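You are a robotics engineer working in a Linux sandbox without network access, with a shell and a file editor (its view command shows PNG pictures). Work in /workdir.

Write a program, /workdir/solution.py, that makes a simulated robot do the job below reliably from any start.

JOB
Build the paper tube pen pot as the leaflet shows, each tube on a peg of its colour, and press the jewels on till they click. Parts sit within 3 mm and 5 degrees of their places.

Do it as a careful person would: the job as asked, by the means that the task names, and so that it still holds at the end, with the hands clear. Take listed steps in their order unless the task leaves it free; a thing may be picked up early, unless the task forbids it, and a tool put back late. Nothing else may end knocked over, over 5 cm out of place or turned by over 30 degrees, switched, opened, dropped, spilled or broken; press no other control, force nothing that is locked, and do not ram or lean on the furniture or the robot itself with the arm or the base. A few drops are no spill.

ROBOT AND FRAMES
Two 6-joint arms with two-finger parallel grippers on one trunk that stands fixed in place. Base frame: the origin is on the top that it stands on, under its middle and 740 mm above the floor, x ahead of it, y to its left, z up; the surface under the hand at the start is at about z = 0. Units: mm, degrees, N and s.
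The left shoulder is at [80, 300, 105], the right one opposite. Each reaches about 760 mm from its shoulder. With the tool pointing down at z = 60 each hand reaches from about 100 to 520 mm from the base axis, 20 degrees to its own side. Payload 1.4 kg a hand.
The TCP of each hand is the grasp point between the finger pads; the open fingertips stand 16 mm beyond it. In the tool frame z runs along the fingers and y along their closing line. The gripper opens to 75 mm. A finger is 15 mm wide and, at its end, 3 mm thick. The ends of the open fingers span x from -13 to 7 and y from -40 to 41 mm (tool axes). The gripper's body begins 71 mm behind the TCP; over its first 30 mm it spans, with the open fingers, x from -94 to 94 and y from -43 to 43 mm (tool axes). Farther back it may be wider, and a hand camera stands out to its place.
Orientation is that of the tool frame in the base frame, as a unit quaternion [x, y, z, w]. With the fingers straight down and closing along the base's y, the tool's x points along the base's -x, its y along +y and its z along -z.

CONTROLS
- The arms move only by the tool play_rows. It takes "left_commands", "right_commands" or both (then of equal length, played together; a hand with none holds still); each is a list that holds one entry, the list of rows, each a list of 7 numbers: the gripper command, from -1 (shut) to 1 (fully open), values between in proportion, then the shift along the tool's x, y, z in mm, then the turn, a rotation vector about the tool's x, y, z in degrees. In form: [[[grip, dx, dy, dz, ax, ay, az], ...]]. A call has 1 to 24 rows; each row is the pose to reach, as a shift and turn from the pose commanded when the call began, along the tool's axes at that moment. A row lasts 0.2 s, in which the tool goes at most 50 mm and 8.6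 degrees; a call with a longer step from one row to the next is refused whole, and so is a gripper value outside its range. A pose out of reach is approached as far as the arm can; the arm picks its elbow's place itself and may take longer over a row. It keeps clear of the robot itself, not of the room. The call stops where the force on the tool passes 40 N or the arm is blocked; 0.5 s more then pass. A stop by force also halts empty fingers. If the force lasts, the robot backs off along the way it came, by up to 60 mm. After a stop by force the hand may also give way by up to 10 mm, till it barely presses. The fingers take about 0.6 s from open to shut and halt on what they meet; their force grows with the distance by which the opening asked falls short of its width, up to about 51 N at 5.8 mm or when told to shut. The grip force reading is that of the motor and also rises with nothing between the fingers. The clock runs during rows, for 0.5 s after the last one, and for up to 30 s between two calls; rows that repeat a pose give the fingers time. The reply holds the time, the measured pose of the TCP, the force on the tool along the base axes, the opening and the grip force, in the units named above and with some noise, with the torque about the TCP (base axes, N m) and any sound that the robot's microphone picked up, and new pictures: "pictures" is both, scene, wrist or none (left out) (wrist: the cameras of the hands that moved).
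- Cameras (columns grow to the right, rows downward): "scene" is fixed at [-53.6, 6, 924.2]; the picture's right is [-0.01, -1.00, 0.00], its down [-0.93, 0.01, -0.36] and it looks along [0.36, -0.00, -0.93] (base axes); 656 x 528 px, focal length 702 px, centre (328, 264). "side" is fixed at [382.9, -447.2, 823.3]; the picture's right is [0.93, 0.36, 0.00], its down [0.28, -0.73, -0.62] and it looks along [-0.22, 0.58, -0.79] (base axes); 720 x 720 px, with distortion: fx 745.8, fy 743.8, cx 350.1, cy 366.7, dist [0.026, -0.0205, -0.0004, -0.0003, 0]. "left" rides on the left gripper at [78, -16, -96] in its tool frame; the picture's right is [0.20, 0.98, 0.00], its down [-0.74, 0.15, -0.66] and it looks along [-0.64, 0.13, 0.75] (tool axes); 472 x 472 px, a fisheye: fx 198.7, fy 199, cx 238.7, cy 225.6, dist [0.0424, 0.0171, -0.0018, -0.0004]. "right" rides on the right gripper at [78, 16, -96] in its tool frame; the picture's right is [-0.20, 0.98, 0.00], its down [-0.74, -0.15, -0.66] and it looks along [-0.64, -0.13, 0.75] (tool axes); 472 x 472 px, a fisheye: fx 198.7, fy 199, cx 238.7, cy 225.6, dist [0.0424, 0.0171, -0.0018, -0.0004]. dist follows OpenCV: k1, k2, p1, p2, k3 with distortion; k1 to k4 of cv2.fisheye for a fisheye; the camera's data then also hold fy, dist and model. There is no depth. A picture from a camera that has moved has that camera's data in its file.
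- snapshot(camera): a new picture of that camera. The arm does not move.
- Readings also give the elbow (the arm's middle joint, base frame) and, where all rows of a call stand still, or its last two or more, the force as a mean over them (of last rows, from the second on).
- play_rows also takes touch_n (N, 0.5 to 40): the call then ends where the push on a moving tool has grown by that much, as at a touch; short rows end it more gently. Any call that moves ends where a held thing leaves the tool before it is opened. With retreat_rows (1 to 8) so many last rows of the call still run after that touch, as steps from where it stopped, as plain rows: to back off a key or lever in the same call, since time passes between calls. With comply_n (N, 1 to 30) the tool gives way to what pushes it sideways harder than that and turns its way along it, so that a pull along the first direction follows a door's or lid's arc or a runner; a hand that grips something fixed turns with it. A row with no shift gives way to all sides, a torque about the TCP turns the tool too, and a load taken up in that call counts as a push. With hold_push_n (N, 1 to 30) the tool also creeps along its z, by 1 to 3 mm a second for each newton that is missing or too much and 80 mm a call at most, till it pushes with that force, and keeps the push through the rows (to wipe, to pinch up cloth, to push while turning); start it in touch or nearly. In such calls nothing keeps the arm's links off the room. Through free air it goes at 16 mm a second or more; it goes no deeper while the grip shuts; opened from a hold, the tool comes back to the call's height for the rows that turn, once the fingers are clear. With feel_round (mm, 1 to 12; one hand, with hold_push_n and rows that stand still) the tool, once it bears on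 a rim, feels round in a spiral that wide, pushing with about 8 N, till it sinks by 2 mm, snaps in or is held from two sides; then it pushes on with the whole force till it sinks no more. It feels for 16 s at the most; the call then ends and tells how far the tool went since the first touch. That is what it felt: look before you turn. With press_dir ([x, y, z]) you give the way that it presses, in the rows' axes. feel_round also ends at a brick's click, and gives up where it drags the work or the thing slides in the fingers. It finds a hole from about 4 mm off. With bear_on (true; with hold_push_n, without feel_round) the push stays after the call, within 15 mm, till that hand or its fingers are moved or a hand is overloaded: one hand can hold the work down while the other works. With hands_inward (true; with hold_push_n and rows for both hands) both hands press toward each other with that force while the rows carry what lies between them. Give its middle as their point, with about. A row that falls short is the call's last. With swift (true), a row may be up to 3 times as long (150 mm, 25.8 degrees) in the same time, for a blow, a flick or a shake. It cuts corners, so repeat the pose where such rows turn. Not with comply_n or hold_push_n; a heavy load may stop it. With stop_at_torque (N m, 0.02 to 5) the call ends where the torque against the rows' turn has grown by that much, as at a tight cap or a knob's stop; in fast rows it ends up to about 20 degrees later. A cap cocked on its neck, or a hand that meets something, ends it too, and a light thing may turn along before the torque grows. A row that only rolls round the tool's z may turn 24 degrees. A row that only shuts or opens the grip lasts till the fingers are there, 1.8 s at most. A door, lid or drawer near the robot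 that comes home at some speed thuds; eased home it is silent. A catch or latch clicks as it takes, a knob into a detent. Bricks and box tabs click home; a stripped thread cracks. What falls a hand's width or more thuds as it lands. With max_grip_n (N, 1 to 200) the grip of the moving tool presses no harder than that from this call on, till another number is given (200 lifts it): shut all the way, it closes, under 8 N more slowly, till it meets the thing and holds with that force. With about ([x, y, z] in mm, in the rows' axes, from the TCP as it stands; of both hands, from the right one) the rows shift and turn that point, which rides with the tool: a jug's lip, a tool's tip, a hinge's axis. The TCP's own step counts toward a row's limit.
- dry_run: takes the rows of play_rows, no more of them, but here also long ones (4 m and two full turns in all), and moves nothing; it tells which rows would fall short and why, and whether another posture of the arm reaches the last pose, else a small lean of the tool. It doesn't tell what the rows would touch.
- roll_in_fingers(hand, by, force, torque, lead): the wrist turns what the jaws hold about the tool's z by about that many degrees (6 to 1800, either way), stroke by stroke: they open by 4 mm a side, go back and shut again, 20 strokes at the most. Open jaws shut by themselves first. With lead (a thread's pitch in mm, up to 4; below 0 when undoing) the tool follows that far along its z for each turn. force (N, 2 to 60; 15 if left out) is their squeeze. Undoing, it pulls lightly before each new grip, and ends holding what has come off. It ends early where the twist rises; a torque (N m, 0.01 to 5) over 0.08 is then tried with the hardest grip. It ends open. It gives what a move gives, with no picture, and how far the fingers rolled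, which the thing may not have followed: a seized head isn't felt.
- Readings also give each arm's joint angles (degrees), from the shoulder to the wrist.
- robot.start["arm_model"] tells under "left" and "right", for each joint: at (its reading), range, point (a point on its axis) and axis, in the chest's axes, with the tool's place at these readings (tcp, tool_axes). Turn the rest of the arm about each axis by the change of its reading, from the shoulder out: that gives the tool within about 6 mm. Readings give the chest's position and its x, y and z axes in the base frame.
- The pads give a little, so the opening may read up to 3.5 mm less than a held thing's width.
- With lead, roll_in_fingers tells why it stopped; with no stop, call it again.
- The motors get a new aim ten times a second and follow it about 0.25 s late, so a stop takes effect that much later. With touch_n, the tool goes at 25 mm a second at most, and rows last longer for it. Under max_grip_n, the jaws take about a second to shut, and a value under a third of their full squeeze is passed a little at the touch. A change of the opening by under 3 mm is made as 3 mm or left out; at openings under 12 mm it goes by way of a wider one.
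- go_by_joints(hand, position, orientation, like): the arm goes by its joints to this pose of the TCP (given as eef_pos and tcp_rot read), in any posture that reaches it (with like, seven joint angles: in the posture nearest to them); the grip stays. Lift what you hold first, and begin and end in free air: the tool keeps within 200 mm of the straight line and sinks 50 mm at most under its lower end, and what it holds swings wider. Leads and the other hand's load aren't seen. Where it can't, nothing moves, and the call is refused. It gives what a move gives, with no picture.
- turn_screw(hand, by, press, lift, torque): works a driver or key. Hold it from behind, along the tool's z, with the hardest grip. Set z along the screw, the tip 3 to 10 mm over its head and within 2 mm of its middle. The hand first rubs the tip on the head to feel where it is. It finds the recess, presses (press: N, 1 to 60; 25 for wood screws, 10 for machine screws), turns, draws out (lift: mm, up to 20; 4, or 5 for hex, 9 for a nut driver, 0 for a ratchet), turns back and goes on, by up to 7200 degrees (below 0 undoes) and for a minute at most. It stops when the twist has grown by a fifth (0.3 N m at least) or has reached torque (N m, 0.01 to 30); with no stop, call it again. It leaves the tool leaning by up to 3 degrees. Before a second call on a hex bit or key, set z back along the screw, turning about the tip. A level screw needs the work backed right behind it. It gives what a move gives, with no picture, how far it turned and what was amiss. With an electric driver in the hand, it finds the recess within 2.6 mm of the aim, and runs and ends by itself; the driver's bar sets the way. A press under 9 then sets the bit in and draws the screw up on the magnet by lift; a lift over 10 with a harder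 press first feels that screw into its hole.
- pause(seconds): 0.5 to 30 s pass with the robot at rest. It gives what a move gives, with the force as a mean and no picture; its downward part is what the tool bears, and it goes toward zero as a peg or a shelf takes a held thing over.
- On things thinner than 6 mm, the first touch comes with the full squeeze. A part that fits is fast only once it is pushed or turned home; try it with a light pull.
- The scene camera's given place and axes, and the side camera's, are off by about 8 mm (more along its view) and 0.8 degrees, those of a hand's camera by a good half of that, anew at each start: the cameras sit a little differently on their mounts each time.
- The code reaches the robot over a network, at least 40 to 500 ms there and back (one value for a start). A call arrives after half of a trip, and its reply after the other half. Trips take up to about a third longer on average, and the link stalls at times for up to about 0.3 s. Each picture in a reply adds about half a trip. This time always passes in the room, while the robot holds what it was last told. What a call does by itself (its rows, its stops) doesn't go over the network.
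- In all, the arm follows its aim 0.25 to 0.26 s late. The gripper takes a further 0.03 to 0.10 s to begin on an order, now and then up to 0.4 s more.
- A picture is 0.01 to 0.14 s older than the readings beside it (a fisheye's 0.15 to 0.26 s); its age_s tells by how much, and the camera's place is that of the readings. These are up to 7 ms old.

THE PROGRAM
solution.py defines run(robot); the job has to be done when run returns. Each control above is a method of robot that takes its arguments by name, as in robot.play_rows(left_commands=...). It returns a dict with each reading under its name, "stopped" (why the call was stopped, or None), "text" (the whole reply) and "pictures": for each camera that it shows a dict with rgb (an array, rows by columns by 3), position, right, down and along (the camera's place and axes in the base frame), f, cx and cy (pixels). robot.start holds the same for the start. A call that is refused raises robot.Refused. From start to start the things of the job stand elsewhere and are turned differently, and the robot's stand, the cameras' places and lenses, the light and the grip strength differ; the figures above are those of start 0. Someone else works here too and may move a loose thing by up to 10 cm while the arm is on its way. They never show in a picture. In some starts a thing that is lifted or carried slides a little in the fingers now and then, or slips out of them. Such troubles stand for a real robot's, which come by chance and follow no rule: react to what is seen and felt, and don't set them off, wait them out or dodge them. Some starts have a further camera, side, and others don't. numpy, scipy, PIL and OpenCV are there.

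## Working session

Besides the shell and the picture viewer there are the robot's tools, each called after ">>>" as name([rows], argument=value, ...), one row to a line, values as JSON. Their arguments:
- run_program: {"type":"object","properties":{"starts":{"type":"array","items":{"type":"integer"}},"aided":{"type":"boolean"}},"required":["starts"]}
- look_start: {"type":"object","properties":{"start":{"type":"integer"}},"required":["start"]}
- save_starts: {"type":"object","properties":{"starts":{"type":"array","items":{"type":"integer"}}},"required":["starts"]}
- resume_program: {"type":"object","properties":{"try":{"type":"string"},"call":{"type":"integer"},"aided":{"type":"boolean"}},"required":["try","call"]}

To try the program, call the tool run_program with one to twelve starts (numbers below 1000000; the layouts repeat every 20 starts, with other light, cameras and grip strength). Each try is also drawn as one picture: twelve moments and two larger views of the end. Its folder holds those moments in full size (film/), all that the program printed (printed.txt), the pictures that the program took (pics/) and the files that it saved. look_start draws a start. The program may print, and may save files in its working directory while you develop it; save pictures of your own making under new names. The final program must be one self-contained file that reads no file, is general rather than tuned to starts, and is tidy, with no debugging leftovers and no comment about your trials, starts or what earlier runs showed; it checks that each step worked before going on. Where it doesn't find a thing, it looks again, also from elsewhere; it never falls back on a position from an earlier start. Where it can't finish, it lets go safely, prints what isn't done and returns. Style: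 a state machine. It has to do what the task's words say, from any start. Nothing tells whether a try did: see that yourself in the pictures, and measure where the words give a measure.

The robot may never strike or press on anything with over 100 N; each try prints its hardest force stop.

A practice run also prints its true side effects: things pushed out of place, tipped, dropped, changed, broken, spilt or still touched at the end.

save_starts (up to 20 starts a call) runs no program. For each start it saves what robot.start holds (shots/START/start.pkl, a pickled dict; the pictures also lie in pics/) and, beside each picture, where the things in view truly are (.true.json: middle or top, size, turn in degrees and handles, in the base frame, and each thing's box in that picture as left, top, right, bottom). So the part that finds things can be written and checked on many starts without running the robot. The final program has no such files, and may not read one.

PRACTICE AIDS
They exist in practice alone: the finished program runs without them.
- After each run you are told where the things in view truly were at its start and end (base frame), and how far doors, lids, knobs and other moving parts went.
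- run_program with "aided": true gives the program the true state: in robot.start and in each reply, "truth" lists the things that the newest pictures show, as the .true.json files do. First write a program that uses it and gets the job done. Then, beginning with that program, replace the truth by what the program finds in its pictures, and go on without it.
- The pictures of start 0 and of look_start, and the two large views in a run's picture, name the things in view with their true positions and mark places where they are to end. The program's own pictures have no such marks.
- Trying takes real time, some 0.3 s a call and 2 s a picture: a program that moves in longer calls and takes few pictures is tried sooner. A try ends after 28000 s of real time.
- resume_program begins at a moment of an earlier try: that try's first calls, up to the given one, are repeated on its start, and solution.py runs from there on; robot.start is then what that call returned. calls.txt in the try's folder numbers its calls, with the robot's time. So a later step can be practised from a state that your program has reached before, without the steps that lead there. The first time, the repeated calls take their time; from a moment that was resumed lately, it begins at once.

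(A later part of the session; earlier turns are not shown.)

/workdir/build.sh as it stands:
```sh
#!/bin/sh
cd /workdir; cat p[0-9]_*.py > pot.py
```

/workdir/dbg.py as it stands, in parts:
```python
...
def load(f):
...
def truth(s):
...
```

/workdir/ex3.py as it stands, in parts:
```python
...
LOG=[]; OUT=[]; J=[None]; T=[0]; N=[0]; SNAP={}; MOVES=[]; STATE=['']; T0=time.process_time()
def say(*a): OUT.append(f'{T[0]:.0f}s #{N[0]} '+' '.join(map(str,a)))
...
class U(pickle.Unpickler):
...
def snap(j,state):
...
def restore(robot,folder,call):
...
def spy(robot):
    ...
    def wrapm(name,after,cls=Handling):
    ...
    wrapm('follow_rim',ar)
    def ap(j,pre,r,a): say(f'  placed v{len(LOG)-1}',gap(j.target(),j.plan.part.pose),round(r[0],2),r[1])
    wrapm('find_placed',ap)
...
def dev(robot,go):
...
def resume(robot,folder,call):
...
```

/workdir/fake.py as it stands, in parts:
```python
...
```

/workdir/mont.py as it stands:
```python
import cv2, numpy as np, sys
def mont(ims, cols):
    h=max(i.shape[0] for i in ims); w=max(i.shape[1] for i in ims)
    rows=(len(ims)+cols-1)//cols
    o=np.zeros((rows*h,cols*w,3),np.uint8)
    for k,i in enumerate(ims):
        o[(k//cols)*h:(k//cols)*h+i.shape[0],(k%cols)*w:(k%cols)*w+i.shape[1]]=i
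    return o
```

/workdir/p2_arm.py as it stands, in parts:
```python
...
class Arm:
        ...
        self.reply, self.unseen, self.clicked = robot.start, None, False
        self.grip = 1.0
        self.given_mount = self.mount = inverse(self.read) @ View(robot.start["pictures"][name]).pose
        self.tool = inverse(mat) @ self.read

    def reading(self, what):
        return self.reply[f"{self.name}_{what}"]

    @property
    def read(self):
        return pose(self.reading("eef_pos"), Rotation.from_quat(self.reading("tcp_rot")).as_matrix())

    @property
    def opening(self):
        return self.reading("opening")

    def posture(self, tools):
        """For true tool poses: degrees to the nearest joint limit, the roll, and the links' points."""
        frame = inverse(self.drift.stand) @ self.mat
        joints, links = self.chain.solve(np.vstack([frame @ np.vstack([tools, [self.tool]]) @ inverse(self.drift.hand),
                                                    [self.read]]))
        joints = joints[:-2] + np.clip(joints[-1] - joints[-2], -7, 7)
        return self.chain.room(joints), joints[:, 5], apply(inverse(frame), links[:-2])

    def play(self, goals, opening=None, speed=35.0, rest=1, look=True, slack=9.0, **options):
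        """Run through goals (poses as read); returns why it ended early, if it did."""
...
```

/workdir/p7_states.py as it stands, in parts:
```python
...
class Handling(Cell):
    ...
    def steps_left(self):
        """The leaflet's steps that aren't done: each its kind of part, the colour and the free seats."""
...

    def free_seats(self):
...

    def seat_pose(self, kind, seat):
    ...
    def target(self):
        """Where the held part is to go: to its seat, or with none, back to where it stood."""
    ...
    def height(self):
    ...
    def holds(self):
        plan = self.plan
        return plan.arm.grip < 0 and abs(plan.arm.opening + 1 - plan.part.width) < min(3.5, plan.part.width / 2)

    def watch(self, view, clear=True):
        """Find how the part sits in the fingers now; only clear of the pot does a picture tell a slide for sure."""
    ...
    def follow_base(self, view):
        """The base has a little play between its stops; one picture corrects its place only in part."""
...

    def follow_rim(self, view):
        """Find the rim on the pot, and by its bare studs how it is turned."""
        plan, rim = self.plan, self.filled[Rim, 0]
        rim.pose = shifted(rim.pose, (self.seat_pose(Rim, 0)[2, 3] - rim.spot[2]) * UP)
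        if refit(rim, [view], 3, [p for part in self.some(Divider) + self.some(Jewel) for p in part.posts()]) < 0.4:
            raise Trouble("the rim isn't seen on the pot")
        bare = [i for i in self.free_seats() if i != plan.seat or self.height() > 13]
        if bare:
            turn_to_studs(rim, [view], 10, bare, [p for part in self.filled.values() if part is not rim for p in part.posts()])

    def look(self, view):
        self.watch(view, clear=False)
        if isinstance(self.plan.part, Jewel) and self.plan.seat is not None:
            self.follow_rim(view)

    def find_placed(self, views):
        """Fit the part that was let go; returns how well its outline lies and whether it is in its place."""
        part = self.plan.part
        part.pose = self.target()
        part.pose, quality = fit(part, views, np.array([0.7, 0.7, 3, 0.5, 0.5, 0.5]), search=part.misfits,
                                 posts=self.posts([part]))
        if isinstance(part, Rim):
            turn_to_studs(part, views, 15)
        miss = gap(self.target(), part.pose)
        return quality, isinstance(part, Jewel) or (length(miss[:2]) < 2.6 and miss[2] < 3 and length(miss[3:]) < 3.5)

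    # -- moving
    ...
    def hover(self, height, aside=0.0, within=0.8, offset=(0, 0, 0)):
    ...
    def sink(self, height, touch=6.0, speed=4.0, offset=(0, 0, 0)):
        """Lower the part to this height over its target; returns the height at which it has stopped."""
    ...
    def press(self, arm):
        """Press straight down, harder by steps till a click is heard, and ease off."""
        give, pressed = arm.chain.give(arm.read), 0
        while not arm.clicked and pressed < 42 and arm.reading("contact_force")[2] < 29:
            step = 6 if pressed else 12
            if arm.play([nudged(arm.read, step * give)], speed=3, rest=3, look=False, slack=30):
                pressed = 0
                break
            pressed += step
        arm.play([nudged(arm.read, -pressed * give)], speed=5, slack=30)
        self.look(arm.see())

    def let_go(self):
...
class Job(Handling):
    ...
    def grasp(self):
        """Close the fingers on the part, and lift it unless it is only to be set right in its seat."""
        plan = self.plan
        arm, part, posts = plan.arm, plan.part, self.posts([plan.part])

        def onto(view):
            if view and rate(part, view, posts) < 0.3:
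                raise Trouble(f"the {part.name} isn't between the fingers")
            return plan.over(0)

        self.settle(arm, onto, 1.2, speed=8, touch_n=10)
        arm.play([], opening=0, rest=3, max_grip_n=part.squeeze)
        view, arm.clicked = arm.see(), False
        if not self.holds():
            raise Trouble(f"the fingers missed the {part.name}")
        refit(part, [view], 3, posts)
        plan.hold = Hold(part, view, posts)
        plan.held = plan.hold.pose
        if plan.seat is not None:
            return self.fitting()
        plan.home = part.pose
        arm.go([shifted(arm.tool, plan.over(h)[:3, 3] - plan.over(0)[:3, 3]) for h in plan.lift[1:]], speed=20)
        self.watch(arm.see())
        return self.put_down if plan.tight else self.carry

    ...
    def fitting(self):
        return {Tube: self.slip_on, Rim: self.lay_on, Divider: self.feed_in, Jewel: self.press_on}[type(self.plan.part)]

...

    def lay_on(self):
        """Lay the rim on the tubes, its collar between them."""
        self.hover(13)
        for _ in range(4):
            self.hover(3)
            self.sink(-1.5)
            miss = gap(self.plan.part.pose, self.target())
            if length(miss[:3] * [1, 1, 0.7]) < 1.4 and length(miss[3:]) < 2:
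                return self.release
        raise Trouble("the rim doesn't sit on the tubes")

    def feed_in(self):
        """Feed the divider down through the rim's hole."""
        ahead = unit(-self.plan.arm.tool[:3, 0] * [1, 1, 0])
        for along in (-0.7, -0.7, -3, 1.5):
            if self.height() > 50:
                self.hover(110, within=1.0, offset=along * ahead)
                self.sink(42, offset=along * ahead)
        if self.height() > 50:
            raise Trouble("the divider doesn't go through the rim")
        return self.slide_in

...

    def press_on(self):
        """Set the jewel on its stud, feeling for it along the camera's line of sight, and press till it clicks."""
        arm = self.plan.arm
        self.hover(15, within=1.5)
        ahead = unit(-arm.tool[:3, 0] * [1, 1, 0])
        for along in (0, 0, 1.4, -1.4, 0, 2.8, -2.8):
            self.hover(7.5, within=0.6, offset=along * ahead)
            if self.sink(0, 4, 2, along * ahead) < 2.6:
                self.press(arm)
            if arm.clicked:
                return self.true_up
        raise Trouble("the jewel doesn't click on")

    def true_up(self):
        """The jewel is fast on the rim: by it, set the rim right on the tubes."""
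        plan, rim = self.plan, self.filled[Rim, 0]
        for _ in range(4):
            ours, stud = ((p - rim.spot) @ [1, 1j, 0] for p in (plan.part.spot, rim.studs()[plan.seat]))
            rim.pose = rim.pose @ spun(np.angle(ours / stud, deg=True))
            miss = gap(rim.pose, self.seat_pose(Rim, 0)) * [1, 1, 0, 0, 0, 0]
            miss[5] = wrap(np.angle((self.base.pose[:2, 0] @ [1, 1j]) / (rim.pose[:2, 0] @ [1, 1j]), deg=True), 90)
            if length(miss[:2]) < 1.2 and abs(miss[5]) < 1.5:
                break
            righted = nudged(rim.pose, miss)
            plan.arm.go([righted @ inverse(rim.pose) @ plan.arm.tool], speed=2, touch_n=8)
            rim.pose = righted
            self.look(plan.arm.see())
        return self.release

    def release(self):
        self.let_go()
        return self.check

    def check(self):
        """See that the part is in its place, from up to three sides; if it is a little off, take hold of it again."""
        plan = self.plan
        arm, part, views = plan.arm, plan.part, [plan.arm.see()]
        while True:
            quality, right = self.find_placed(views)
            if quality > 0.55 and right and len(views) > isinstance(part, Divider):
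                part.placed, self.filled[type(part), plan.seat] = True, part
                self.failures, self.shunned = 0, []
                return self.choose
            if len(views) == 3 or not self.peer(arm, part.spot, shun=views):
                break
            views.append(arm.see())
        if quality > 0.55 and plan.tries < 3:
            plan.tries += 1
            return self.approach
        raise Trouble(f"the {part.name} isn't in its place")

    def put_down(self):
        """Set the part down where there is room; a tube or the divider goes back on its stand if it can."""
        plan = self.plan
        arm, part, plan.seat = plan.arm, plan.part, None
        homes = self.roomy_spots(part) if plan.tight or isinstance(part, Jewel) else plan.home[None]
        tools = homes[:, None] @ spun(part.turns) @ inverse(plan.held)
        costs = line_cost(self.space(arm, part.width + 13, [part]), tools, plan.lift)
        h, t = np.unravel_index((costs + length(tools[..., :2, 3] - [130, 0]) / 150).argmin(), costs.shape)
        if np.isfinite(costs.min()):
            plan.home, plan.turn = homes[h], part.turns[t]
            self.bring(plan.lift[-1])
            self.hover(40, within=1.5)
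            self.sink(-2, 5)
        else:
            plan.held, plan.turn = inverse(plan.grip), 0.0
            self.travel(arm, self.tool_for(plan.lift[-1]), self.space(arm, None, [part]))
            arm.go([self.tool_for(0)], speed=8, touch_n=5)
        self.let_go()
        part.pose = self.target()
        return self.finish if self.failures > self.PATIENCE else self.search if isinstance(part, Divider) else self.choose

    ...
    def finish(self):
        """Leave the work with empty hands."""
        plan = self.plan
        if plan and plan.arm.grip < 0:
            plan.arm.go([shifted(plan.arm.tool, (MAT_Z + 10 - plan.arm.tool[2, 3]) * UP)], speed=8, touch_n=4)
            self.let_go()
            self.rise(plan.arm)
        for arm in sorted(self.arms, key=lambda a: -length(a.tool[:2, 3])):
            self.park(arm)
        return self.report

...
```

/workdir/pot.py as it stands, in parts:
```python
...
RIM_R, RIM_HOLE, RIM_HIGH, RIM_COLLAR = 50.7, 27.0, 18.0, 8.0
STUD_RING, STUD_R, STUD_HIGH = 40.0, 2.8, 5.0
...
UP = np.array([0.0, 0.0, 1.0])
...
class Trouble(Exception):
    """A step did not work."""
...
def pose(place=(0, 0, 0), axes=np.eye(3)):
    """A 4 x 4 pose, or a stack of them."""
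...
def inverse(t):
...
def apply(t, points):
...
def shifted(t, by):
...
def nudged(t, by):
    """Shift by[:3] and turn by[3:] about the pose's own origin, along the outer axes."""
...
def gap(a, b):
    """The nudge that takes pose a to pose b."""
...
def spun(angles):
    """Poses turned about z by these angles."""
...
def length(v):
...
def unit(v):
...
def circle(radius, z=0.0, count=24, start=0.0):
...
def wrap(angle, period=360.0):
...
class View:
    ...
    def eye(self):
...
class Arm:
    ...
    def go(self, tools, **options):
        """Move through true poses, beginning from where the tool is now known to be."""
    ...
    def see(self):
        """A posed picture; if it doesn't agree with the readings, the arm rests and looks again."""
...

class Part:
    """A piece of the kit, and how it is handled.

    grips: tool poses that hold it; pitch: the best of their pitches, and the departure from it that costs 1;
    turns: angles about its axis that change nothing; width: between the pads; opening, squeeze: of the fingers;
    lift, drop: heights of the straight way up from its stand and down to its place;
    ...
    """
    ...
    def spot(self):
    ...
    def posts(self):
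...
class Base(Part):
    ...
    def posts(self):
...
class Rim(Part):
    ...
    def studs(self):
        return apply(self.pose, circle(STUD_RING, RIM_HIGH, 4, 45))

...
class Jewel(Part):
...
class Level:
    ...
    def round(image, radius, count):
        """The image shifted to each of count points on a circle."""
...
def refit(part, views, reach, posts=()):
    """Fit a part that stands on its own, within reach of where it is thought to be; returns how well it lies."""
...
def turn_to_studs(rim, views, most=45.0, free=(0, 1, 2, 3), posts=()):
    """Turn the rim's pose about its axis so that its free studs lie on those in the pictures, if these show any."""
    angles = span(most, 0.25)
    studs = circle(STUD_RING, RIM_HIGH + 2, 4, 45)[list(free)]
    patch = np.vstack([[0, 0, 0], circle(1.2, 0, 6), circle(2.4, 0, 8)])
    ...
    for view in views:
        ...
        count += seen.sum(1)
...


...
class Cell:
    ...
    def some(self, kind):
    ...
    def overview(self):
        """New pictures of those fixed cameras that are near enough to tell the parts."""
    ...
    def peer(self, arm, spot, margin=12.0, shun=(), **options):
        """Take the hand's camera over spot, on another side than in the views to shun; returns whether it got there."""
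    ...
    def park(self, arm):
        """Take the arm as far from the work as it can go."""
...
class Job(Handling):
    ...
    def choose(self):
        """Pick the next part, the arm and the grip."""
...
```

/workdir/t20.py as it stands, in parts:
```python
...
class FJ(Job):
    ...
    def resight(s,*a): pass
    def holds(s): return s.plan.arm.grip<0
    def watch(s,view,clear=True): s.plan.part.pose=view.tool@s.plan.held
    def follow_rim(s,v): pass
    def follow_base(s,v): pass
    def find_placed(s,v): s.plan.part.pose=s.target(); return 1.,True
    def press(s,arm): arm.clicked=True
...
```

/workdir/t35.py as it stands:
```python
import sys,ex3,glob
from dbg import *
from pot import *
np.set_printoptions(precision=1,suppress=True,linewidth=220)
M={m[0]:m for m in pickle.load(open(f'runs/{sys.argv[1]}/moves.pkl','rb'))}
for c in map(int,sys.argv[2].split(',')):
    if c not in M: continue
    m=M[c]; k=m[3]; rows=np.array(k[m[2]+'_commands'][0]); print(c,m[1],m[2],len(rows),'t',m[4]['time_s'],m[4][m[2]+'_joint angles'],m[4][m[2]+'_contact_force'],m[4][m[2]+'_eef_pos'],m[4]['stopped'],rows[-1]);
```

```bash
cd /workdir && python3 -c "
from dbg import *
for t in truth(3)[:20]:
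    if 'tube' not in t['name']: print(t)
"; grep -n "placed" runs/025_start76/out.txt | tail -4; tail -12 runs/025_start76/out.txt | cut -c1-140; python3 t35.py 025_start76 283,284,285,286,287,288
```

```text
{'name': 'glitter rim', 'centre': [439.0, 259.0, 20.0], 'size': [104.0, 104.0, 23.0], 'yaw': -132.0, 'tilt': 0, 'foot_top_z': [8.0, 31.0], 'box': [158, 135, 247, 215]}
{'name': 'pot divider', 'centre': [409.0, 147.0, 68.0], 'size': [50.0, 3.0, 120.0], 'yaw': -90.0, 'tilt': 0, 'foot_top_z': [8.0, 128.0], 'box': [37, 136, 139, 200]}
{'name': 'red jewel', 'centre': [499.0, 72.0, 16.0], 'size': [18.0, 18.0, 16.0], 'yaw': -172.0, 'tilt': 0, 'foot_top_z': [8.0, 24.0], 'box': [80, 187, 93, 201]}
{'name': 'red jewel', 'centre': [451.0, 122.0, 16.0], 'size': [18.0, 18.0, 16.0], 'yaw': -67.0, 'tilt': 0, 'foot_top_z': [8.0, 24.0], 'box': [101, 165, 115, 177]}
162:466s #218   placed v203 [-0.2  0.5 -0.9 -0.1 -0.   0. ] 0.83 True
202:510s #243   placed v225 [-0.  -0.4  1.1  0.   0.  -0. ] 0.9 True
230:543s #263   placed v242 [ 0.2  0.4 -0.4 -0.   0.   0. ] 0.84 True
257:580s #283   placed v259 [-0.6  0.1 -0.4  0.  -0.  -0. ] 0.81 True
572s #278     watch v256 d=[-0.  0.  0. -0.  0. -0.] gain=0.06 op=16.8 off=[-0.5  0.   1.6] tilt=0.2 F=[0.5, 1.0, 1.9]
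572s #278       rim [ 0.1  0.9 -0.2 -0.1  0.1 -0. ] off [-1.1 -1.2  1.5]
574s #279    TEXT ['heard: snap'] [-0.6, -0.8, 10.5]
576s #280     watch v257 d=[ 0. -0.  0. -0. -0.  0.] gain=0.05 op=16.8 off=[0.1 0.3 1.5] tilt=0.1 F=[-1.0, -0.6, -0.5]
576s #280       rim [ 1.   2.3  0.7 -0.1  0.1 -0. ] off [-0.7 -1.1  0.6]
577s #281     watch v258 d=[ 0.  0. -0.  0. -0.  0.] gain=0.07 op=16.8 off=[-0.9 -0.5 -0.2] tilt=0.3 F=[0.2, 1.9, 1.4]
577s #281       rim [ 0.2  0.2  0.1 -0.1  0.1  0. ] off [-1.1 -0.7  0.4]
580s #283    TEXT ['right hand out of reach, approached as far as the arm can: row 5 (row 5: joint 4 at its end (1 is at the shoulder); shor
580s #283   placed v259 [-0.6  0.1 -0.4  0.  -0.  -0. ] 0.81 True
583s #284    TEXT ["stopped in row 7 (right hand): the force on the tool changed by as much as was asked; the commanded pose now lies on the
585s #286    TEXT ['right hand out of reach, approached as far as the arm can: row 5 (row 5: joint 4 at its end (1 is at the shoulder); shor
592s #288 cpu 54
283 release right 6 t 580.0 [61.8, 45.4, 0.0, 26.9, 88.6, 78.5, -25.5] [-0.9, -2.3, 0.0] [266.1, 116.2, 181.6] None [ -0.2 -16.4   0.8 -41.3   0.    0.1  -0. ]
284 finish right 22 t 582.6 [61.9, 37.1, 0.0, 50.9, 72.8, 78.5, -25.4] [-1.2, -0.6, -1.4] [265.4, 115.9, 143.6] stopped in row 7 (right hand): the force on the tool changed by as much as was asked; the commanded pose now lies on the row's line, as far along as the tool got [ -0.2  61.9  -4.6 150.5   0.1  -0.1   0. ]
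285 finish right 3 t 583.8 [61.9, 37.1, 0.0, 50.9, 72.8, 78.5, -25.4] [-0.4, -0.1, 0.1] [265.4, 115.9, 143.6] None [-0.2 -0.   0.   0.   0.   0.   0. ]
286 finish right 6 t 585.4 [61.9, 45.0, 0.0, 27.0, 88.8, 78.5, -25.4] [-0.2, 0.5, 0.4] [265.0, 115.0, 184.0] None [ -0.2 -17.4   0.8 -41.6   0.    0.   -0. ]
287 finish right 24 t 590.9 [-12.8, -27.1, 0.0, 107.8, 68.7, 90.9, 3.3] [-0.1, 0.2, -0.2] [270.6, -348.0, 209.4] None [  -0.2  417.6   -8.  -199.4   47.4   -7.9   94.6]
288 finish right 1 t 591.7 [-12.8, -27.1, 0.0, 107.8, 68.7, 90.9, 3.3] [1.5, -0.1, -0.3] [270.7, -348.0, 209.4] None [-0.2  0.   0.  -0.   0.   0.  -0. ]
```

```bash
cd /workdir && python3 - <<'EOF'
s=open('p2_arm.py').read()
s=s.replace('''    def posture(self, tools):''','''    @property
    def shut(self):
        return self.grip <= -1

    def posture(self, tools):''')
open('p2_arm.py','w').write(s)

s=open('p3_parts.py').read()
s+='''

class Crown(Part):
    """The rim together with the jewels on these of its studs."""

    free = np.array([1, 1, 0.5, 0, 0, 1])

    def __init__(self, rim, seats):
        super().__init__(rim.pose)
        self.pieces = [(rim, np.zeros(3))] + [(Jewel(None), STUDS[seat]) for seat in seats]

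    def outline(self, eye):
        return np.vstack([piece.outline(eye - spot) + [spot, 0 * spot] for piece, spot in self.pieces])
'''
s=s.replace('''        return apply(self.pose, circle(STUD_RING, RIM_HIGH, 4, 45))''','''        return apply(self.pose, STUDS)''')
s=s.replace('''class Part:
''','''STUDS = circle(STUD_RING, RIM_HIGH, 4, 45)


class Part:
''',1)
open('p3_parts.py','w').write(s)

s=open('p5_see.py').read()
s=s.replace("studs = circle(STUD_RING, RIM_HIGH + 2, 4, 45)[list(free)]","studs = STUDS[list(free)] + 2 * UP")
open('p5_see.py','w').write(s)
EOF
./build.sh; cat > t38.py <<'EOF'
import sys,glob,pickle
from pot import *
from dbg import cv2
np.set_printoptions(precision=1,suppress=True,linewidth=220)
def prep(v):
    v.rgb=cv2.imdecode(v.rgb,1).astype(np.float32); v.smooth=cv2.GaussianBlur(v.rgb,(0,0),.6); v.logs=np.log(v.smooth+12); return v
yaw=lambda p: wrap(np.degrees(np.arctan2(p[1,0],p[0,0])),90)
for run in sorted(glob.glob(sys.argv[1])):
    L=pickle.load(open(f'{run}/log.pkl','rb')); print(run,'base',L[-1][4][0].pose[:2,3],yaw(L[-1][4][0].pose).round(1))
    for i,l in list(enumerate(L))[-int(sys.argv[2]):]:
        v=prep(l[1]); (base,parts,fx),k,held=l[4:]
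        rim=[p for p in parts if p.name=='rim'][0]; card=[p for p in parts if p.name=='divider'][0]
        c=Crown(rim,range(4)); q=refit(c,[v],3,card.posts())
        print('   ',i,l[0],c.pose[:3,3]-[0,0,104],yaw(c.pose).round(1),round(q,2),'eye',v.eye.round())
EOF
python3 t38.py 'runs/025_*' 3
```

```text
runs/025_start117 base [-1.7  0.2] 0.1
    305 press_on [-1.1 -0.5  0.2] 0.7 0.8 eye [ 13. 147. 179.]
    306 true_up [-1.4 -0.2  0. ] 0.4 0.8 eye [ 13. 146. 180.]
    307 check [-1.6 -1.1 -1. ] 0.6 0.88 eye [ 14. 146. 225.]
runs/025_start69 base [-1.7 -0. ] 0.1
    257 press_on [-0.   0.2 -0.4] 1.3 0.86 eye [-131.  -10.  214.]
    258 press_on [-0.8  0.5 -0.3] 0.4 0.85 eye [-131.  -10.  213.]
    259 check [-1.3 -0.2  0.2] 0.1 0.85 eye [-132.  -11.  259.]
runs/025_start74 base [-1.7 -0. ] 0.1
    272 press_on [0.3 1.2 0.1] -1.0 0.78 eye [  12. -146.  180.]
    273 true_up [-1.8  0.1  0.2] 2.9 0.78 eye [  19. -145.  179.]
    274 check [-2.  -0.  -0.9] 2.2 0.83 eye [  19. -145.  224.]
runs/025_start75 base [-1.6  0.3] 0.0
    269 true_up [-1.7  1.  -0.2] 0.1 0.86 eye [-21. 127. 200.]
    270 true_up [-2.1 -0.2 -0.1] 0.2 0.86 eye [-21. 126. 200.]
    271 check [-2.3  0.2 -1.2] 0.0 0.9 eye [-21. 126. 244.]
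runs/025_start76 base [-1.7  0.1] 0.1
    257 press_on [-0.6  2.6  0.5] 0.1 0.87 eye [  7. -87. 205.]
    258 true_up [-1.3  0.3  0.1] 0.6 0.86 eye [  7. -89. 204.]
    259 check [-1.5  1.1 -0.5] 1.1 0.86 eye [  6. -90. 242.]
runs/025_start77 base [-1.7  0.2] 0.2
    294 true_up [-1.6  2.1  0.3] 0.5 0.83 eye [-26. 127. 193.]
    295 true_up [-2.  -0.7  0.5] 0.5 0.85 eye [-26. 125. 194.]
    296 check [-2.2  0.  -0.4] 0.3 0.89 eye [-26. 124. 238.]
runs/025_start78 base [-1.7  0.3] 0.0
    336 press_on [ 0.   1.2 -0.4] -0.4 0.9 eye [-73.  38. 213.]
    337 true_up [-0.9  0.6 -0.1] -0.3 0.9 eye [-74.  38. 214.]
    338 check [-1.5  0.7 -0.6] -0.6 0.92 eye [-75.  37. 259.]
runs/025_start79 base [-1.7  0.1] 0.2
    297 press_on [ 0.9 -0.8  0.6] -0.3 0.84 eye [-98. -47. 190.]
    298 true_up [-1.9  0.3  0.1] 0.6 0.85 eye [-99. -47. 190.]
    299 check [-1.4  0.  -0.4] 0.3 0.88 eye [-101.  -48.  235.]
runs/025_start88 base [-1.7 -0. ] 0.1
    313 press_on [ 0.7 -1.1 -0.3] -0.0 0.84 eye [-146.   75.  187.]
    314 true_up [-0.1 -0.6 -0.3] 0.0 0.87 eye [-147.   75.  187.]
    315 check [-1.5 -0.2 -0.3] -3.1 0.89 eye [-150.   76.  232.]
runs/025_start93 base [-1.6  0.3] 0.1
    317 true_up [-0.9  1.3  0.2] 0.4 0.88 eye [-19. 135. 203.]
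    318 true_up [-1.3  0.5 -0.3] 0.4 0.88 eye [-19. 135. 203.]
    319 check [-1.3  0.5 -0.7] 0.0 0.92 eye [-20. 135. 248.]
```

```bash
cd /workdir && python3 - <<'EOF'
s=open('p7_states.py').read()
def rep(a,b,n=1):
    global s
    assert s.count(a)>=1,a
    s=s.replace(a,b)
rep("return plan.arm.grip < 0 and abs(","return plan.arm.shut and abs(")
rep("        if plan and plan.arm.grip < 0:\n","        if plan and plan.arm.shut:\n")
old=s[s.index('    def follow_rim(self, view):'):s.index('    def find_placed(self, views):')]
new='''    def follow_rim(self, view):
        """Find the rim on the pot, and by its bare studs, while the held jewel hides none, how it is turned."""
        rim = self.filled[Rim, 0]
        rim.pose = shifted(rim.pose, (self.seat_pose(Rim, 0)[2, 3] - rim.spot[2]) * UP)
        posts = self.posts([self.base, rim] + self.some(Tube))
        if refit(rim, [view], 3, posts) < 0.4:
            raise Trouble("the rim isn't seen on the pot")
        if self.height() > 13:
            turn_to_studs(rim, [view], 10, self.free_seats(), self.posts([self.base, rim, self.plan.part] + self.some(Tube)))

    def follow_crown(self, view):
        """Find the rim with its jewels; returns its right pose, and how far that lies off for a jewel at the worst."""
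        rim = self.filled[Rim, 0]
        crown = Crown(rim, {self.plan.seat} | {seat for kind, seat in self.filled if kind is Jewel})
        if refit(crown, [view], 3, self.filled[Divider, 0].posts()) > 0.4:
            rim.pose = crown.pose
        rights = [gap(rim.pose, self.seat_pose(Rim, 0) @ spun(a)) * [1, 1, 0, 0, 0, 1] for a in rim.turns]
        right = nudged(rim.pose, min(rights, key=length))
        return right, length(apply(right, STUDS) - rim.studs()).max()

    def look(self, view):
        self.watch(view, clear=False)
        if isinstance(self.plan.part, Jewel) and self.plan.seat is not None and not self.plan.arm.clicked:
            self.follow_rim(view)

'''
s=s.replace(old,new)
rep('''        arm.play([nudged(arm.read, -pressed * give)], speed=5, slack=30)
        self.look(arm.see())
''','''        arm.play([nudged(arm.read, -pressed * give)], speed=5, slack=30)
''')
rep('''        view, arm.clicked = arm.see(), False
''','''        view, arm.clicked = arm.see(), part.placed
''')
rep('''        return {Tube: self.slip_on, Rim: self.lay_on, Divider: self.feed_in, Jewel: self.press_on}[type(self.plan.part)]''',
'''        states = {Tube: self.slip_on, Rim: self.lay_on, Divider: self.feed_in, Jewel: self.press_on}
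        return self.true_up if self.plan.part.placed else states[type(self.plan.part)]''')
old=s[s.index('    def lay_on(self):'):s.index('    def feed_in(self):')]
new='''    def lay_on(self):
        """Lay the rim on the tubes, its collar between them, allowing for how it shifts as it touches."""
        self.hover(13)
        offset = np.zeros(3)
        for within in (1.4, 1.4, 1.8, 2.2):
            self.hover(3, offset=offset)
            self.sink(-1.5, offset=offset)
            miss = gap(self.plan.part.pose, self.target())
            if length(miss[:3] * [1, 1, 0.7]) < within and length(miss[3:]) < 2:
                return self.release
            offset = np.clip(offset + miss[:3] * [0.4, 0.4, 0], -1.2, 1.2)
        raise Trouble("the rim doesn't sit on the tubes")

'''
s=s.replace(old,new)
old=s[s.index('    def press_on(self):'):s.index('    def release(self):')]
new='''    def press_on(self):
        """Set the jewel on its stud, feeling for it ahead, back and aside, and press till it clicks."""
        arm = self.plan.arm
        ahead = unit(-arm.tool[:3, 0] * [1, 1, 0])
        spots = np.array([(0.7, 0), (0.7, 0), (2, 0), (-0.6, 0), (0.7, 1.3), (0.7, -1.3), (3.2, 0), (-1.9, 0)])
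        for k, offset in enumerate(spots @ [ahead, np.cross(UP, ahead)]):
            if k % 2 == 0:
                self.hover(16, within=1.5)
            self.hover(7.5, within=0.6, offset=offset)
            if self.sink(0, 4, 2, offset) < 2.6:
                self.press(arm)
            if arm.clicked:
                return self.true_up
        raise Trouble("the jewel doesn't click on")

    def true_up(self):
        """The jewel is fast on the rim: by it, set the rim right on the tubes."""
        arm, rim = self.plan.arm, self.filled[Rim, 0]
        last = sum(len(seats) for _, _, seats in self.steps_left()) < 2
        for within in (0.9, 0.9, 1.1, 1.3, 1.5) if last else (1.8, 2.0, 2.2):
            right, miss = self.follow_crown(arm.see())
            if miss < within:
                break
            arm.go([right @ inverse(rim.pose) @ arm.tool], speed=2, rest=3, touch_n=8)
            rim.pose = right
        return self.release

'''
s=s.replace(old,new)
old=s[s.index('    def check(self):'):s.index('    def put_down(self):')]
new='''    def check(self):
        """See that the part is in its place, from up to three sides; if it is a little off, take hold of it again."""
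        plan = self.plan
        arm, part, views = plan.arm, plan.part, [plan.arm.see()]
        crooked = arm.clicked and self.follow_crown(views[0])[1] > 1.5
        while True:
            quality, right = self.find_placed(views)
            if quality > (0.35 if arm.clicked else 0.55) and right and len(views) > isinstance(part, Divider):
                part.placed, self.filled[type(part), plan.seat] = True, part
                self.failures, self.shunned = 0, []
                if self.steps_left() or not crooked:
                    return self.choose
                break
            if len(views) == 3 or not self.peer(arm, part.spot, shun=views):
                break
            views.append(arm.see())
        if quality > 0.55 and plan.tries < 4:
            plan.tries += 1
            return self.approach
        if part.placed:
            return self.finish
        raise Trouble(f"the {part.name} isn't in its place")

'''
s=s.replace(old,new)
open('p7_states.py','w').write(s)
s=open('ex3.py').read()
rep("    def ap(j,pre,r,a): say(f'  placed","    def ac(j,pre,r,a): say(f'      crown v{len(LOG)-1}',gap(r[0],j.filled[Rim,0].pose),'miss',r[1].round(1))\n    wrapm('follow_crown',ac)\n    def ap(j,pre,r,a): say(f'  placed")
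open('ex3.py','w').write(s)
s=open('t20.py').read()
rep("    def follow_base(s,v): pass","    def follow_base(s,v): pass\n    def follow_crown(s,v): return None,0")
rep("return s.plan.arm.grip<0","return s.plan.arm.shut")
open('t20.py','w').write(s)
EOF
./build.sh; python3 t20.py 0 | cut -c1-200; python3 -c "
import pickle
for r in ('025_start88','025_start77','025_start74'):
  S=pickle.load(open(f'runs/{r}/snap.pkl','rb')); print(r,[(k,v[0]) for k,v in S.items() if k>190])"
```

```text
0 18 rt0/22 rt1/30 rt2/46 rt5/46 rt0/22 rt1/38 rt2/38 rt3/30 rt1/30 rt1/30 rt2/38 lt1/30 lr1/22 ld2/30 lj3/14 lj3/14 lj4/30 lj5/30 DONE rows 1410 cpu 6
025_start88 [(194, 'carry'), (195, 'lay_on'), (215, 'recover'), (216, 'carry'), (217, 'lay_on'), (226, 'choose'), (234, 'carry'), (235, 'feed_in'), (240, 'slide_in'), (252, 'slide_in'), (260, 'choose'), (267, 'carry'), (268, 'press_on'), (286, 'choose'), (292, 'carry'), (293, 'press_on'), (305, 'choose'), (315, 'carry'), (316, 'press_on'), (328, 'choose'), (333, 'carry'), (334, 'press_on'), (346, 'finish')]
025_start77 [(194, 'choose'), (199, 'carry'), (200, 'feed_in'), (202, 'slide_in'), (208, 'choose'), (215, 'carry'), (216, 'press_on'), (223, 'choose'), (229, 'carry'), (230, 'press_on'), (260, 'recover'), (261, 'carry'), (262, 'press_on'), (277, 'choose'), (285, 'carry'), (286, 'press_on'), (297, 'choose'), (303, 'carry'), (304, 'press_on'), (317, 'finish')]
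025_start74 [(191, 'feed_in'), (196, 'slide_in'), (201, 'choose'), (207, 'carry'), (208, 'press_on'), (235, 'choose'), (241, 'carry'), (242, 'press_on'), (263, 'choose'), (269, 'carry'), (270, 'press_on'), (279, 'choose'), (288, 'carry'), (289, 'press_on'), (299, 'finish')]
```

```bash
cd /workdir && cat > solution.py <<'EOF'
import sys
sys.path.insert(0,'/workdir')
from ex3 import *
def run(robot):
    dev(robot,lambda r: resume(r,'025_start88',194))
EOF
```

```text
(no output)
```

>>> resume_program(try="025_start88", call=194)

```text
start 88: the program ran to its end; ended at 629 s after 121 calls; force stops 0; side effects: none; picture: runs/026_start88/film.png
truly, at the start (base frame, mm): gold paper tube middle [254.0, 315.0, 53.0], turned -90.0 degrees; black paper tube middle [199.0, 262.0, 53.0], turned -90.0 degrees; purple paper tube middle [199.0, -21.0, 53.0], turned -90.0 degrees; purple paper tube middle [254.0, 368.0, 53.0], turned -90.0 degrees; black paper tube middle [254.0, -21.0, 53.0], turned -90.0 degrees; gold paper tube middle [199.0, 368.0, 53.0], turned -90.0 degrees; gold paper tube middle [199.0, 32.0, 53.0], turned -90.0 degrees; black paper tube middle [199.0, -74.0, 53.0], turned -90.0 degrees; purple paper tube middle [254.0, -74.0, 53.0], turned -90.0 degrees; purple paper tube middle [199.0, 315.0, 53.0], turned -90.0 degrees; black paper tube middle [254.0, 262.0, 53.0], turned -90.0 degrees; gold paper tube middle [254.0, 32.0, 53.0], turned -90.0 degrees; glitter rim middle [383.0, 313.0, 20.0], turned 135.0 degrees; pot divider middle [359.0, 147.0, 68.0], turned -90.0 degrees; red jewel middle [434.0, -36.0, 16.0], turned -140.0 degrees; red jewel middle [323.0, 79.0, 16.0], turned 85.0 degrees
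truly, at the end (base frame, mm): gold paper tube middle [247.0, 186.0, 67.0], turned -136.0 degrees; purple paper tube middle [276.0, 136.0, 67.0], turned -60.0 degrees; purple paper tube middle [276.0, 158.0, 67.0], turned -178.0 degrees; black paper tube middle [209.0, 118.0, 67.0], turned -75.0 degrees; gold paper tube middle [227.0, 186.0, 67.0], turned -151.0 degrees; gold paper tube middle [248.0, 108.0, 67.0], turned -15.0 degrees; black paper tube middle [209.0, 176.0, 67.0], turned -31.0 degrees; purple paper tube middle [198.0, 137.0, 67.0], turned -90.0 degrees; purple paper tube middle [198.0, 158.0, 67.0], turned -165.0 degrees; black paper tube middle [265.0, 175.0, 67.0], turned -122.0 degrees; gold paper tube middle [227.0, 108.0, 67.0], turned -76.0 degrees; glitter rim middle [238.0, 147.0, 115.0], turned 90.0 degrees; pot divider middle [237.0, 147.0, 82.0], turned -90.0 degrees; red jewel middle [210.0, 175.0, 130.0], turned -140.0 degrees; red jewel middle [210.0, 120.0, 130.0], turned 75.0 degrees; red jewel middle [265.0, 175.0, 130.0], turned -160.0 degrees
The pen pot is built.
```

```bash
cd /workdir && grep -E "TROUBLE|STATE|SLID|grid lost|thud|CHOOSE|placed|crown|snap|stopped" runs/026_start88/out.txt | cut -c1-130
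```

```text
421s #204    TEXT ["stopped in row 2 (left hand): the force on the tool changed by as much as was asked; the commanded pose now li
426s #208   placed v12 [ 0.9  1.4  0.1  0.1 -0.2 -3.5] 0.98 False
429s #209   placed v13 [ 0.6  1.1 -0.  -0.  -0.1 -3.5] 0.98 True
438s #211 CHOOSE right  divider at [120.3   0. ] cost 2.7 rel 34 pitch 46
470s #227    TEXT ["stopped in row 12 (right hand): the force on the tool changed by as much as was asked; the commanded pose now 
473s #229   placed v30 [ 0.1  1.5 -0.9 -1.5  0.   0.1] 0.81 True
476s #230   placed v31 [ 0.1  1.6 -1.4 -1.7  0.1  0.1] 0.73 True
476s #230 CHOOSE right  jewel at [ 84.1 -68.1] cost 3.1 rel 5 pitch 22
501s #246    TEXT ["stopped in row 5 (right hand): the force on the tool changed by as much as was asked; the commanded pose now l
504s #248    TEXT ['heard: snap'] [-1.1, -0.4, 18.1]
506s #249       crown v48 [ 0.8  0.7  0.  -0.  -0.  -3.7] miss 3.7
507s #250       crown v49 [-1.1 -0.8  0.   0.   0.  -0.7] miss 1.8
510s #252       crown v50 [-1.3 -1.2  0.  -0.   0.  -0.3] miss 1.9
510s #252   placed v50 [-0.   0.1  0.7 -0.   0.   0. ] 0.86 True
510s #252 CHOOSE right  jewel at [ 126.2 -124.1] cost 3.7 rel -2 pitch 22
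535s #268    TEXT ["stopped in row 5 (right hand): the force on the tool changed by as much as was asked; the commanded pose now l
538s #270    TEXT ['heard: snap'] [-0.5, -1.8, 13.0]
540s #271       crown v67 [-1.   0.8  0.  -0.   0.   0.2] miss 1.4
543s #273       crown v68 [-0.6 -1.2  0.  -0.  -0.  -0.6] miss 1.7
543s #273   placed v68 [-0.6  0.3 -0.3 -0.  -0.  -0. ] 0.74 True
543s #273 CHOOSE right  jewel at [ 195.3 -183.2] cost 4.4 rel 10 pitch 30
568s #286    TEXT ['heard: snap'] [-1.0, -2.9, 15.0]
570s #287       crown v80 [-0.2  1.1  0.  -0.  -0.   0.1] miss 1.2
573s #289       crown v81 [-0.6  0.9  0.  -0.   0.  -0.3] miss 1.3
573s #289   placed v81 [ 0.4 -0.6 -0.   0.   0.   0. ] 0.83 True
580s #291 CHOOSE left  jewel at [154.4 -33.1] cost 2.9 rel -32 pitch 14
611s #307    TEXT ["stopped in row 5 (left hand): the force on the tool changed by as much as was asked; the commanded pose now li
613s #308    TEXT ['heard: snap'] [-0.3, -0.1, 8.9]
614s #309       crown v97 [ 1.   1.1  0.  -0.   0.  -0.7] miss 1.9
615s #310       crown v98 [-0.5  1.8  0.   0.  -0.   0.3] miss 2.0
617s #311       crown v99 [ 0.6 -0.   0.  -0.  -0.   0.3] miss 0.7
620s #313       crown v100 [ 0.5 -0.   0.   0.  -0.   0.5] miss 0.8
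620s #313   placed v100 [-0.  -0.3 -0.8  0.  -0.   0. ] 0.87 True
```

```bash
cd /workdir && cat > drops.py <<'EOF'
# dev only: let the held part go in mid-carry, to practise the recovery
from ex3 import *
import ex3
DROP={'at':None}
def dropper(robot):
    play=robot.play_rows
    def f(**k):
        n='left_commands' if 'left_commands' in k else 'right_commands'
        if DROP['at'] is not None and STATE[0]=='carry':
            rows=[list(r) for r in k[n][0]]; i=int(DROP['at']*len(rows)); DROP['at']=None
            for r in rows[i:]: r[0]=0.0
            k[n]=[rows]; say('DROP at row',i,'of',len(rows),np.array(rows[i]))
        return play(**k)
    robot.play_rows=f
EOF
cat > solution.py <<'EOF'
import sys
sys.path.insert(0,'/workdir')
from drops import *
def go(robot):
    dropper(robot)
    j,state=restore(robot,'025_start69',13)
    for n,frac in enumerate([.0,.1,.2,.3,.4,.5,.6,.15,.25,.35]):
        try:
            s=j.choose()
            DROP['at']=frac
            while s!=j.slip_on: s=s()
        except Trouble as e: pass
        p=j.plan; p.arm.play([],opening=40,rest=5,look=False); p.hold=p.held=None
        j.parts.remove(p.part); j.filled[Tube,j.free_seats()[0]]=p.part
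        j.park(p.arm); j.overview()
def run(robot):
    dev(robot,go)
EOF
python3 -c "
import pickle
S=pickle.load(open(f'runs/025_start69/snap.pkl','rb')); print([(k,v[0]) for k,v in S.items() if v[0]=='choose'])"
```

```text
[(13, 'choose'), (26, 'choose'), (39, 'choose'), (54, 'choose'), (69, 'choose'), (82, 'choose'), (98, 'choose'), (112, 'choose'), (125, 'choose'), (138, 'choose'), (153, 'choose'), (167, 'choose'), (186, 'choose'), (202, 'choose'), (215, 'choose'), (233, 'choose'), (249, 'choose'), (265, 'choose')]
```

>>> resume_program(try="025_start69", call=13)

```text
start 69: the program ran to its end; ended at 283 s after 105 calls; force stops 0; side effects: none; picture: runs/027_start69/film.png
truly, at the start (base frame, mm): gold paper tube middle [304.0, 165.0, 53.0], turned -90.0 degrees; black paper tube middle [249.0, 112.0, 53.0], turned -90.0 degrees; purple paper tube middle [249.0, -171.0, 53.0], turned -90.0 degrees; purple paper tube middle [304.0, 218.0, 53.0], turned -90.0 degrees; black paper tube middle [304.0, -171.0, 53.0], turned -90.0 degrees; gold paper tube middle [249.0, 218.0, 53.0], turned -90.0 degrees; gold paper tube middle [249.0, -118.0, 53.0], turned -90.0 degrees; black paper tube middle [249.0, -224.0, 53.0], turned -90.0 degrees; purple paper tube middle [304.0, -224.0, 53.0], turned -90.0 degrees; purple paper tube middle [249.0, 165.0, 53.0], turned -90.0 degrees; black paper tube middle [304.0, 112.0, 53.0], turned -90.0 degrees; gold paper tube middle [304.0, -118.0, 53.0], turned -90.0 degrees; glitter rim middle [404.0, 211.0, 20.0], turned -84.0 degrees; pot divider middle [409.0, -3.0, 68.0], turned -90.0 degrees; red jewel middle [444.0, 20.0, 16.0], turned -26.0 degrees; red jewel middle [383.0, 107.0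, 16.0], turned 96.0 degrees
truly, at the end (base frame, mm): gold paper tube middle [326.0, 171.0, 26.0], turned 151.0 degrees; black paper tube middle [306.0, 7.0, 67.0], turned -118.0 degrees; purple paper tube middle [249.0, -171.0, 53.0], turned -90.0 degrees; purple paper tube middle [304.0, 218.0, 53.0], turned -90.0 degrees; black paper tube middle [376.0, -144.0, 17.0], turned -111.0 degrees; gold paper tube middle [283.0, 143.0, 53.0], turned -95.0 degrees; gold paper tube middle [260.0, -109.0, 58.0], turned -80.0 degrees; black paper tube middle [266.0, -215.0, 17.0], turned -134.0 degrees; purple paper tube middle [324.0, -181.0, 53.0], turned -78.0 degrees; purple paper tube middle [236.0, 78.0, 17.0], turned 131.0 degrees; black paper tube middle [326.0, 7.0, 67.0], turned -89.0 degrees; gold paper tube middle [304.0, -118.0, 53.0], turned -88.0 degrees; glitter rim middle [404.0, 211.0, 20.0], turned -84.0 degrees; pot divider middle [409.0, -3.0, 68.0], turned -90.0 degrees; red jewel middle [444.0, 20.0, 16.0], turned -26.0 degrees; red jewel middle [383.0, 107.0, 16.0], turned 96.0 degrees
```

```bash
cd /workdir && ls && cat build.sh && cat dev_solution.py && wc -l p[0-9]_*.py
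```

```text
__pycache__
build.sh
dbg.py
dev_solution.py
drops.py
ex.py
ex2.py
ex3.py
fake.py
fcams.pkl
held.pkl
held_set.py
hs.py
lib0.py
mats.pkl
mont.py
p1_core.py
p2_arm.py
p3_parts.py
p4_space.py
p5_see.py
p6_job.py
p7_old.txt
p7_states.py
pics
pot.py
runs
shots
solution.py
start0
summ.py
t1.py
t10.py
t11.py
t12.py
t13.py
t14.py
t15.py
t16.py
t17.py
t18.py
t19.py
t2.py
t20.py
t21.py
t22.py
t23.py
t24.py
t25.py
t26.py
t27.py
t28.py
t29.py
t3.py
t30.py
t31.py
t32.py
t33.py
t34.py
t35.py
t36.py
t37.py
t38.py
t4.py
t5.py
t6.py
t7.py
t8.py
t9.py
v
vis0.py
#!/bin/sh
cd /workdir; cat p[0-9]_*.py > pot.py
import sys
sys.path.insert(0,'/workdir')
from ex3 import *
def run(robot):
    dev(robot,pot.run)
  376 p1_core.py
  241 p2_arm.py
  192 p3_parts.py
  150 p4_space.py
  306 p5_see.py
   89 p6_job.py
  600 p7_states.py
 1954 total
```

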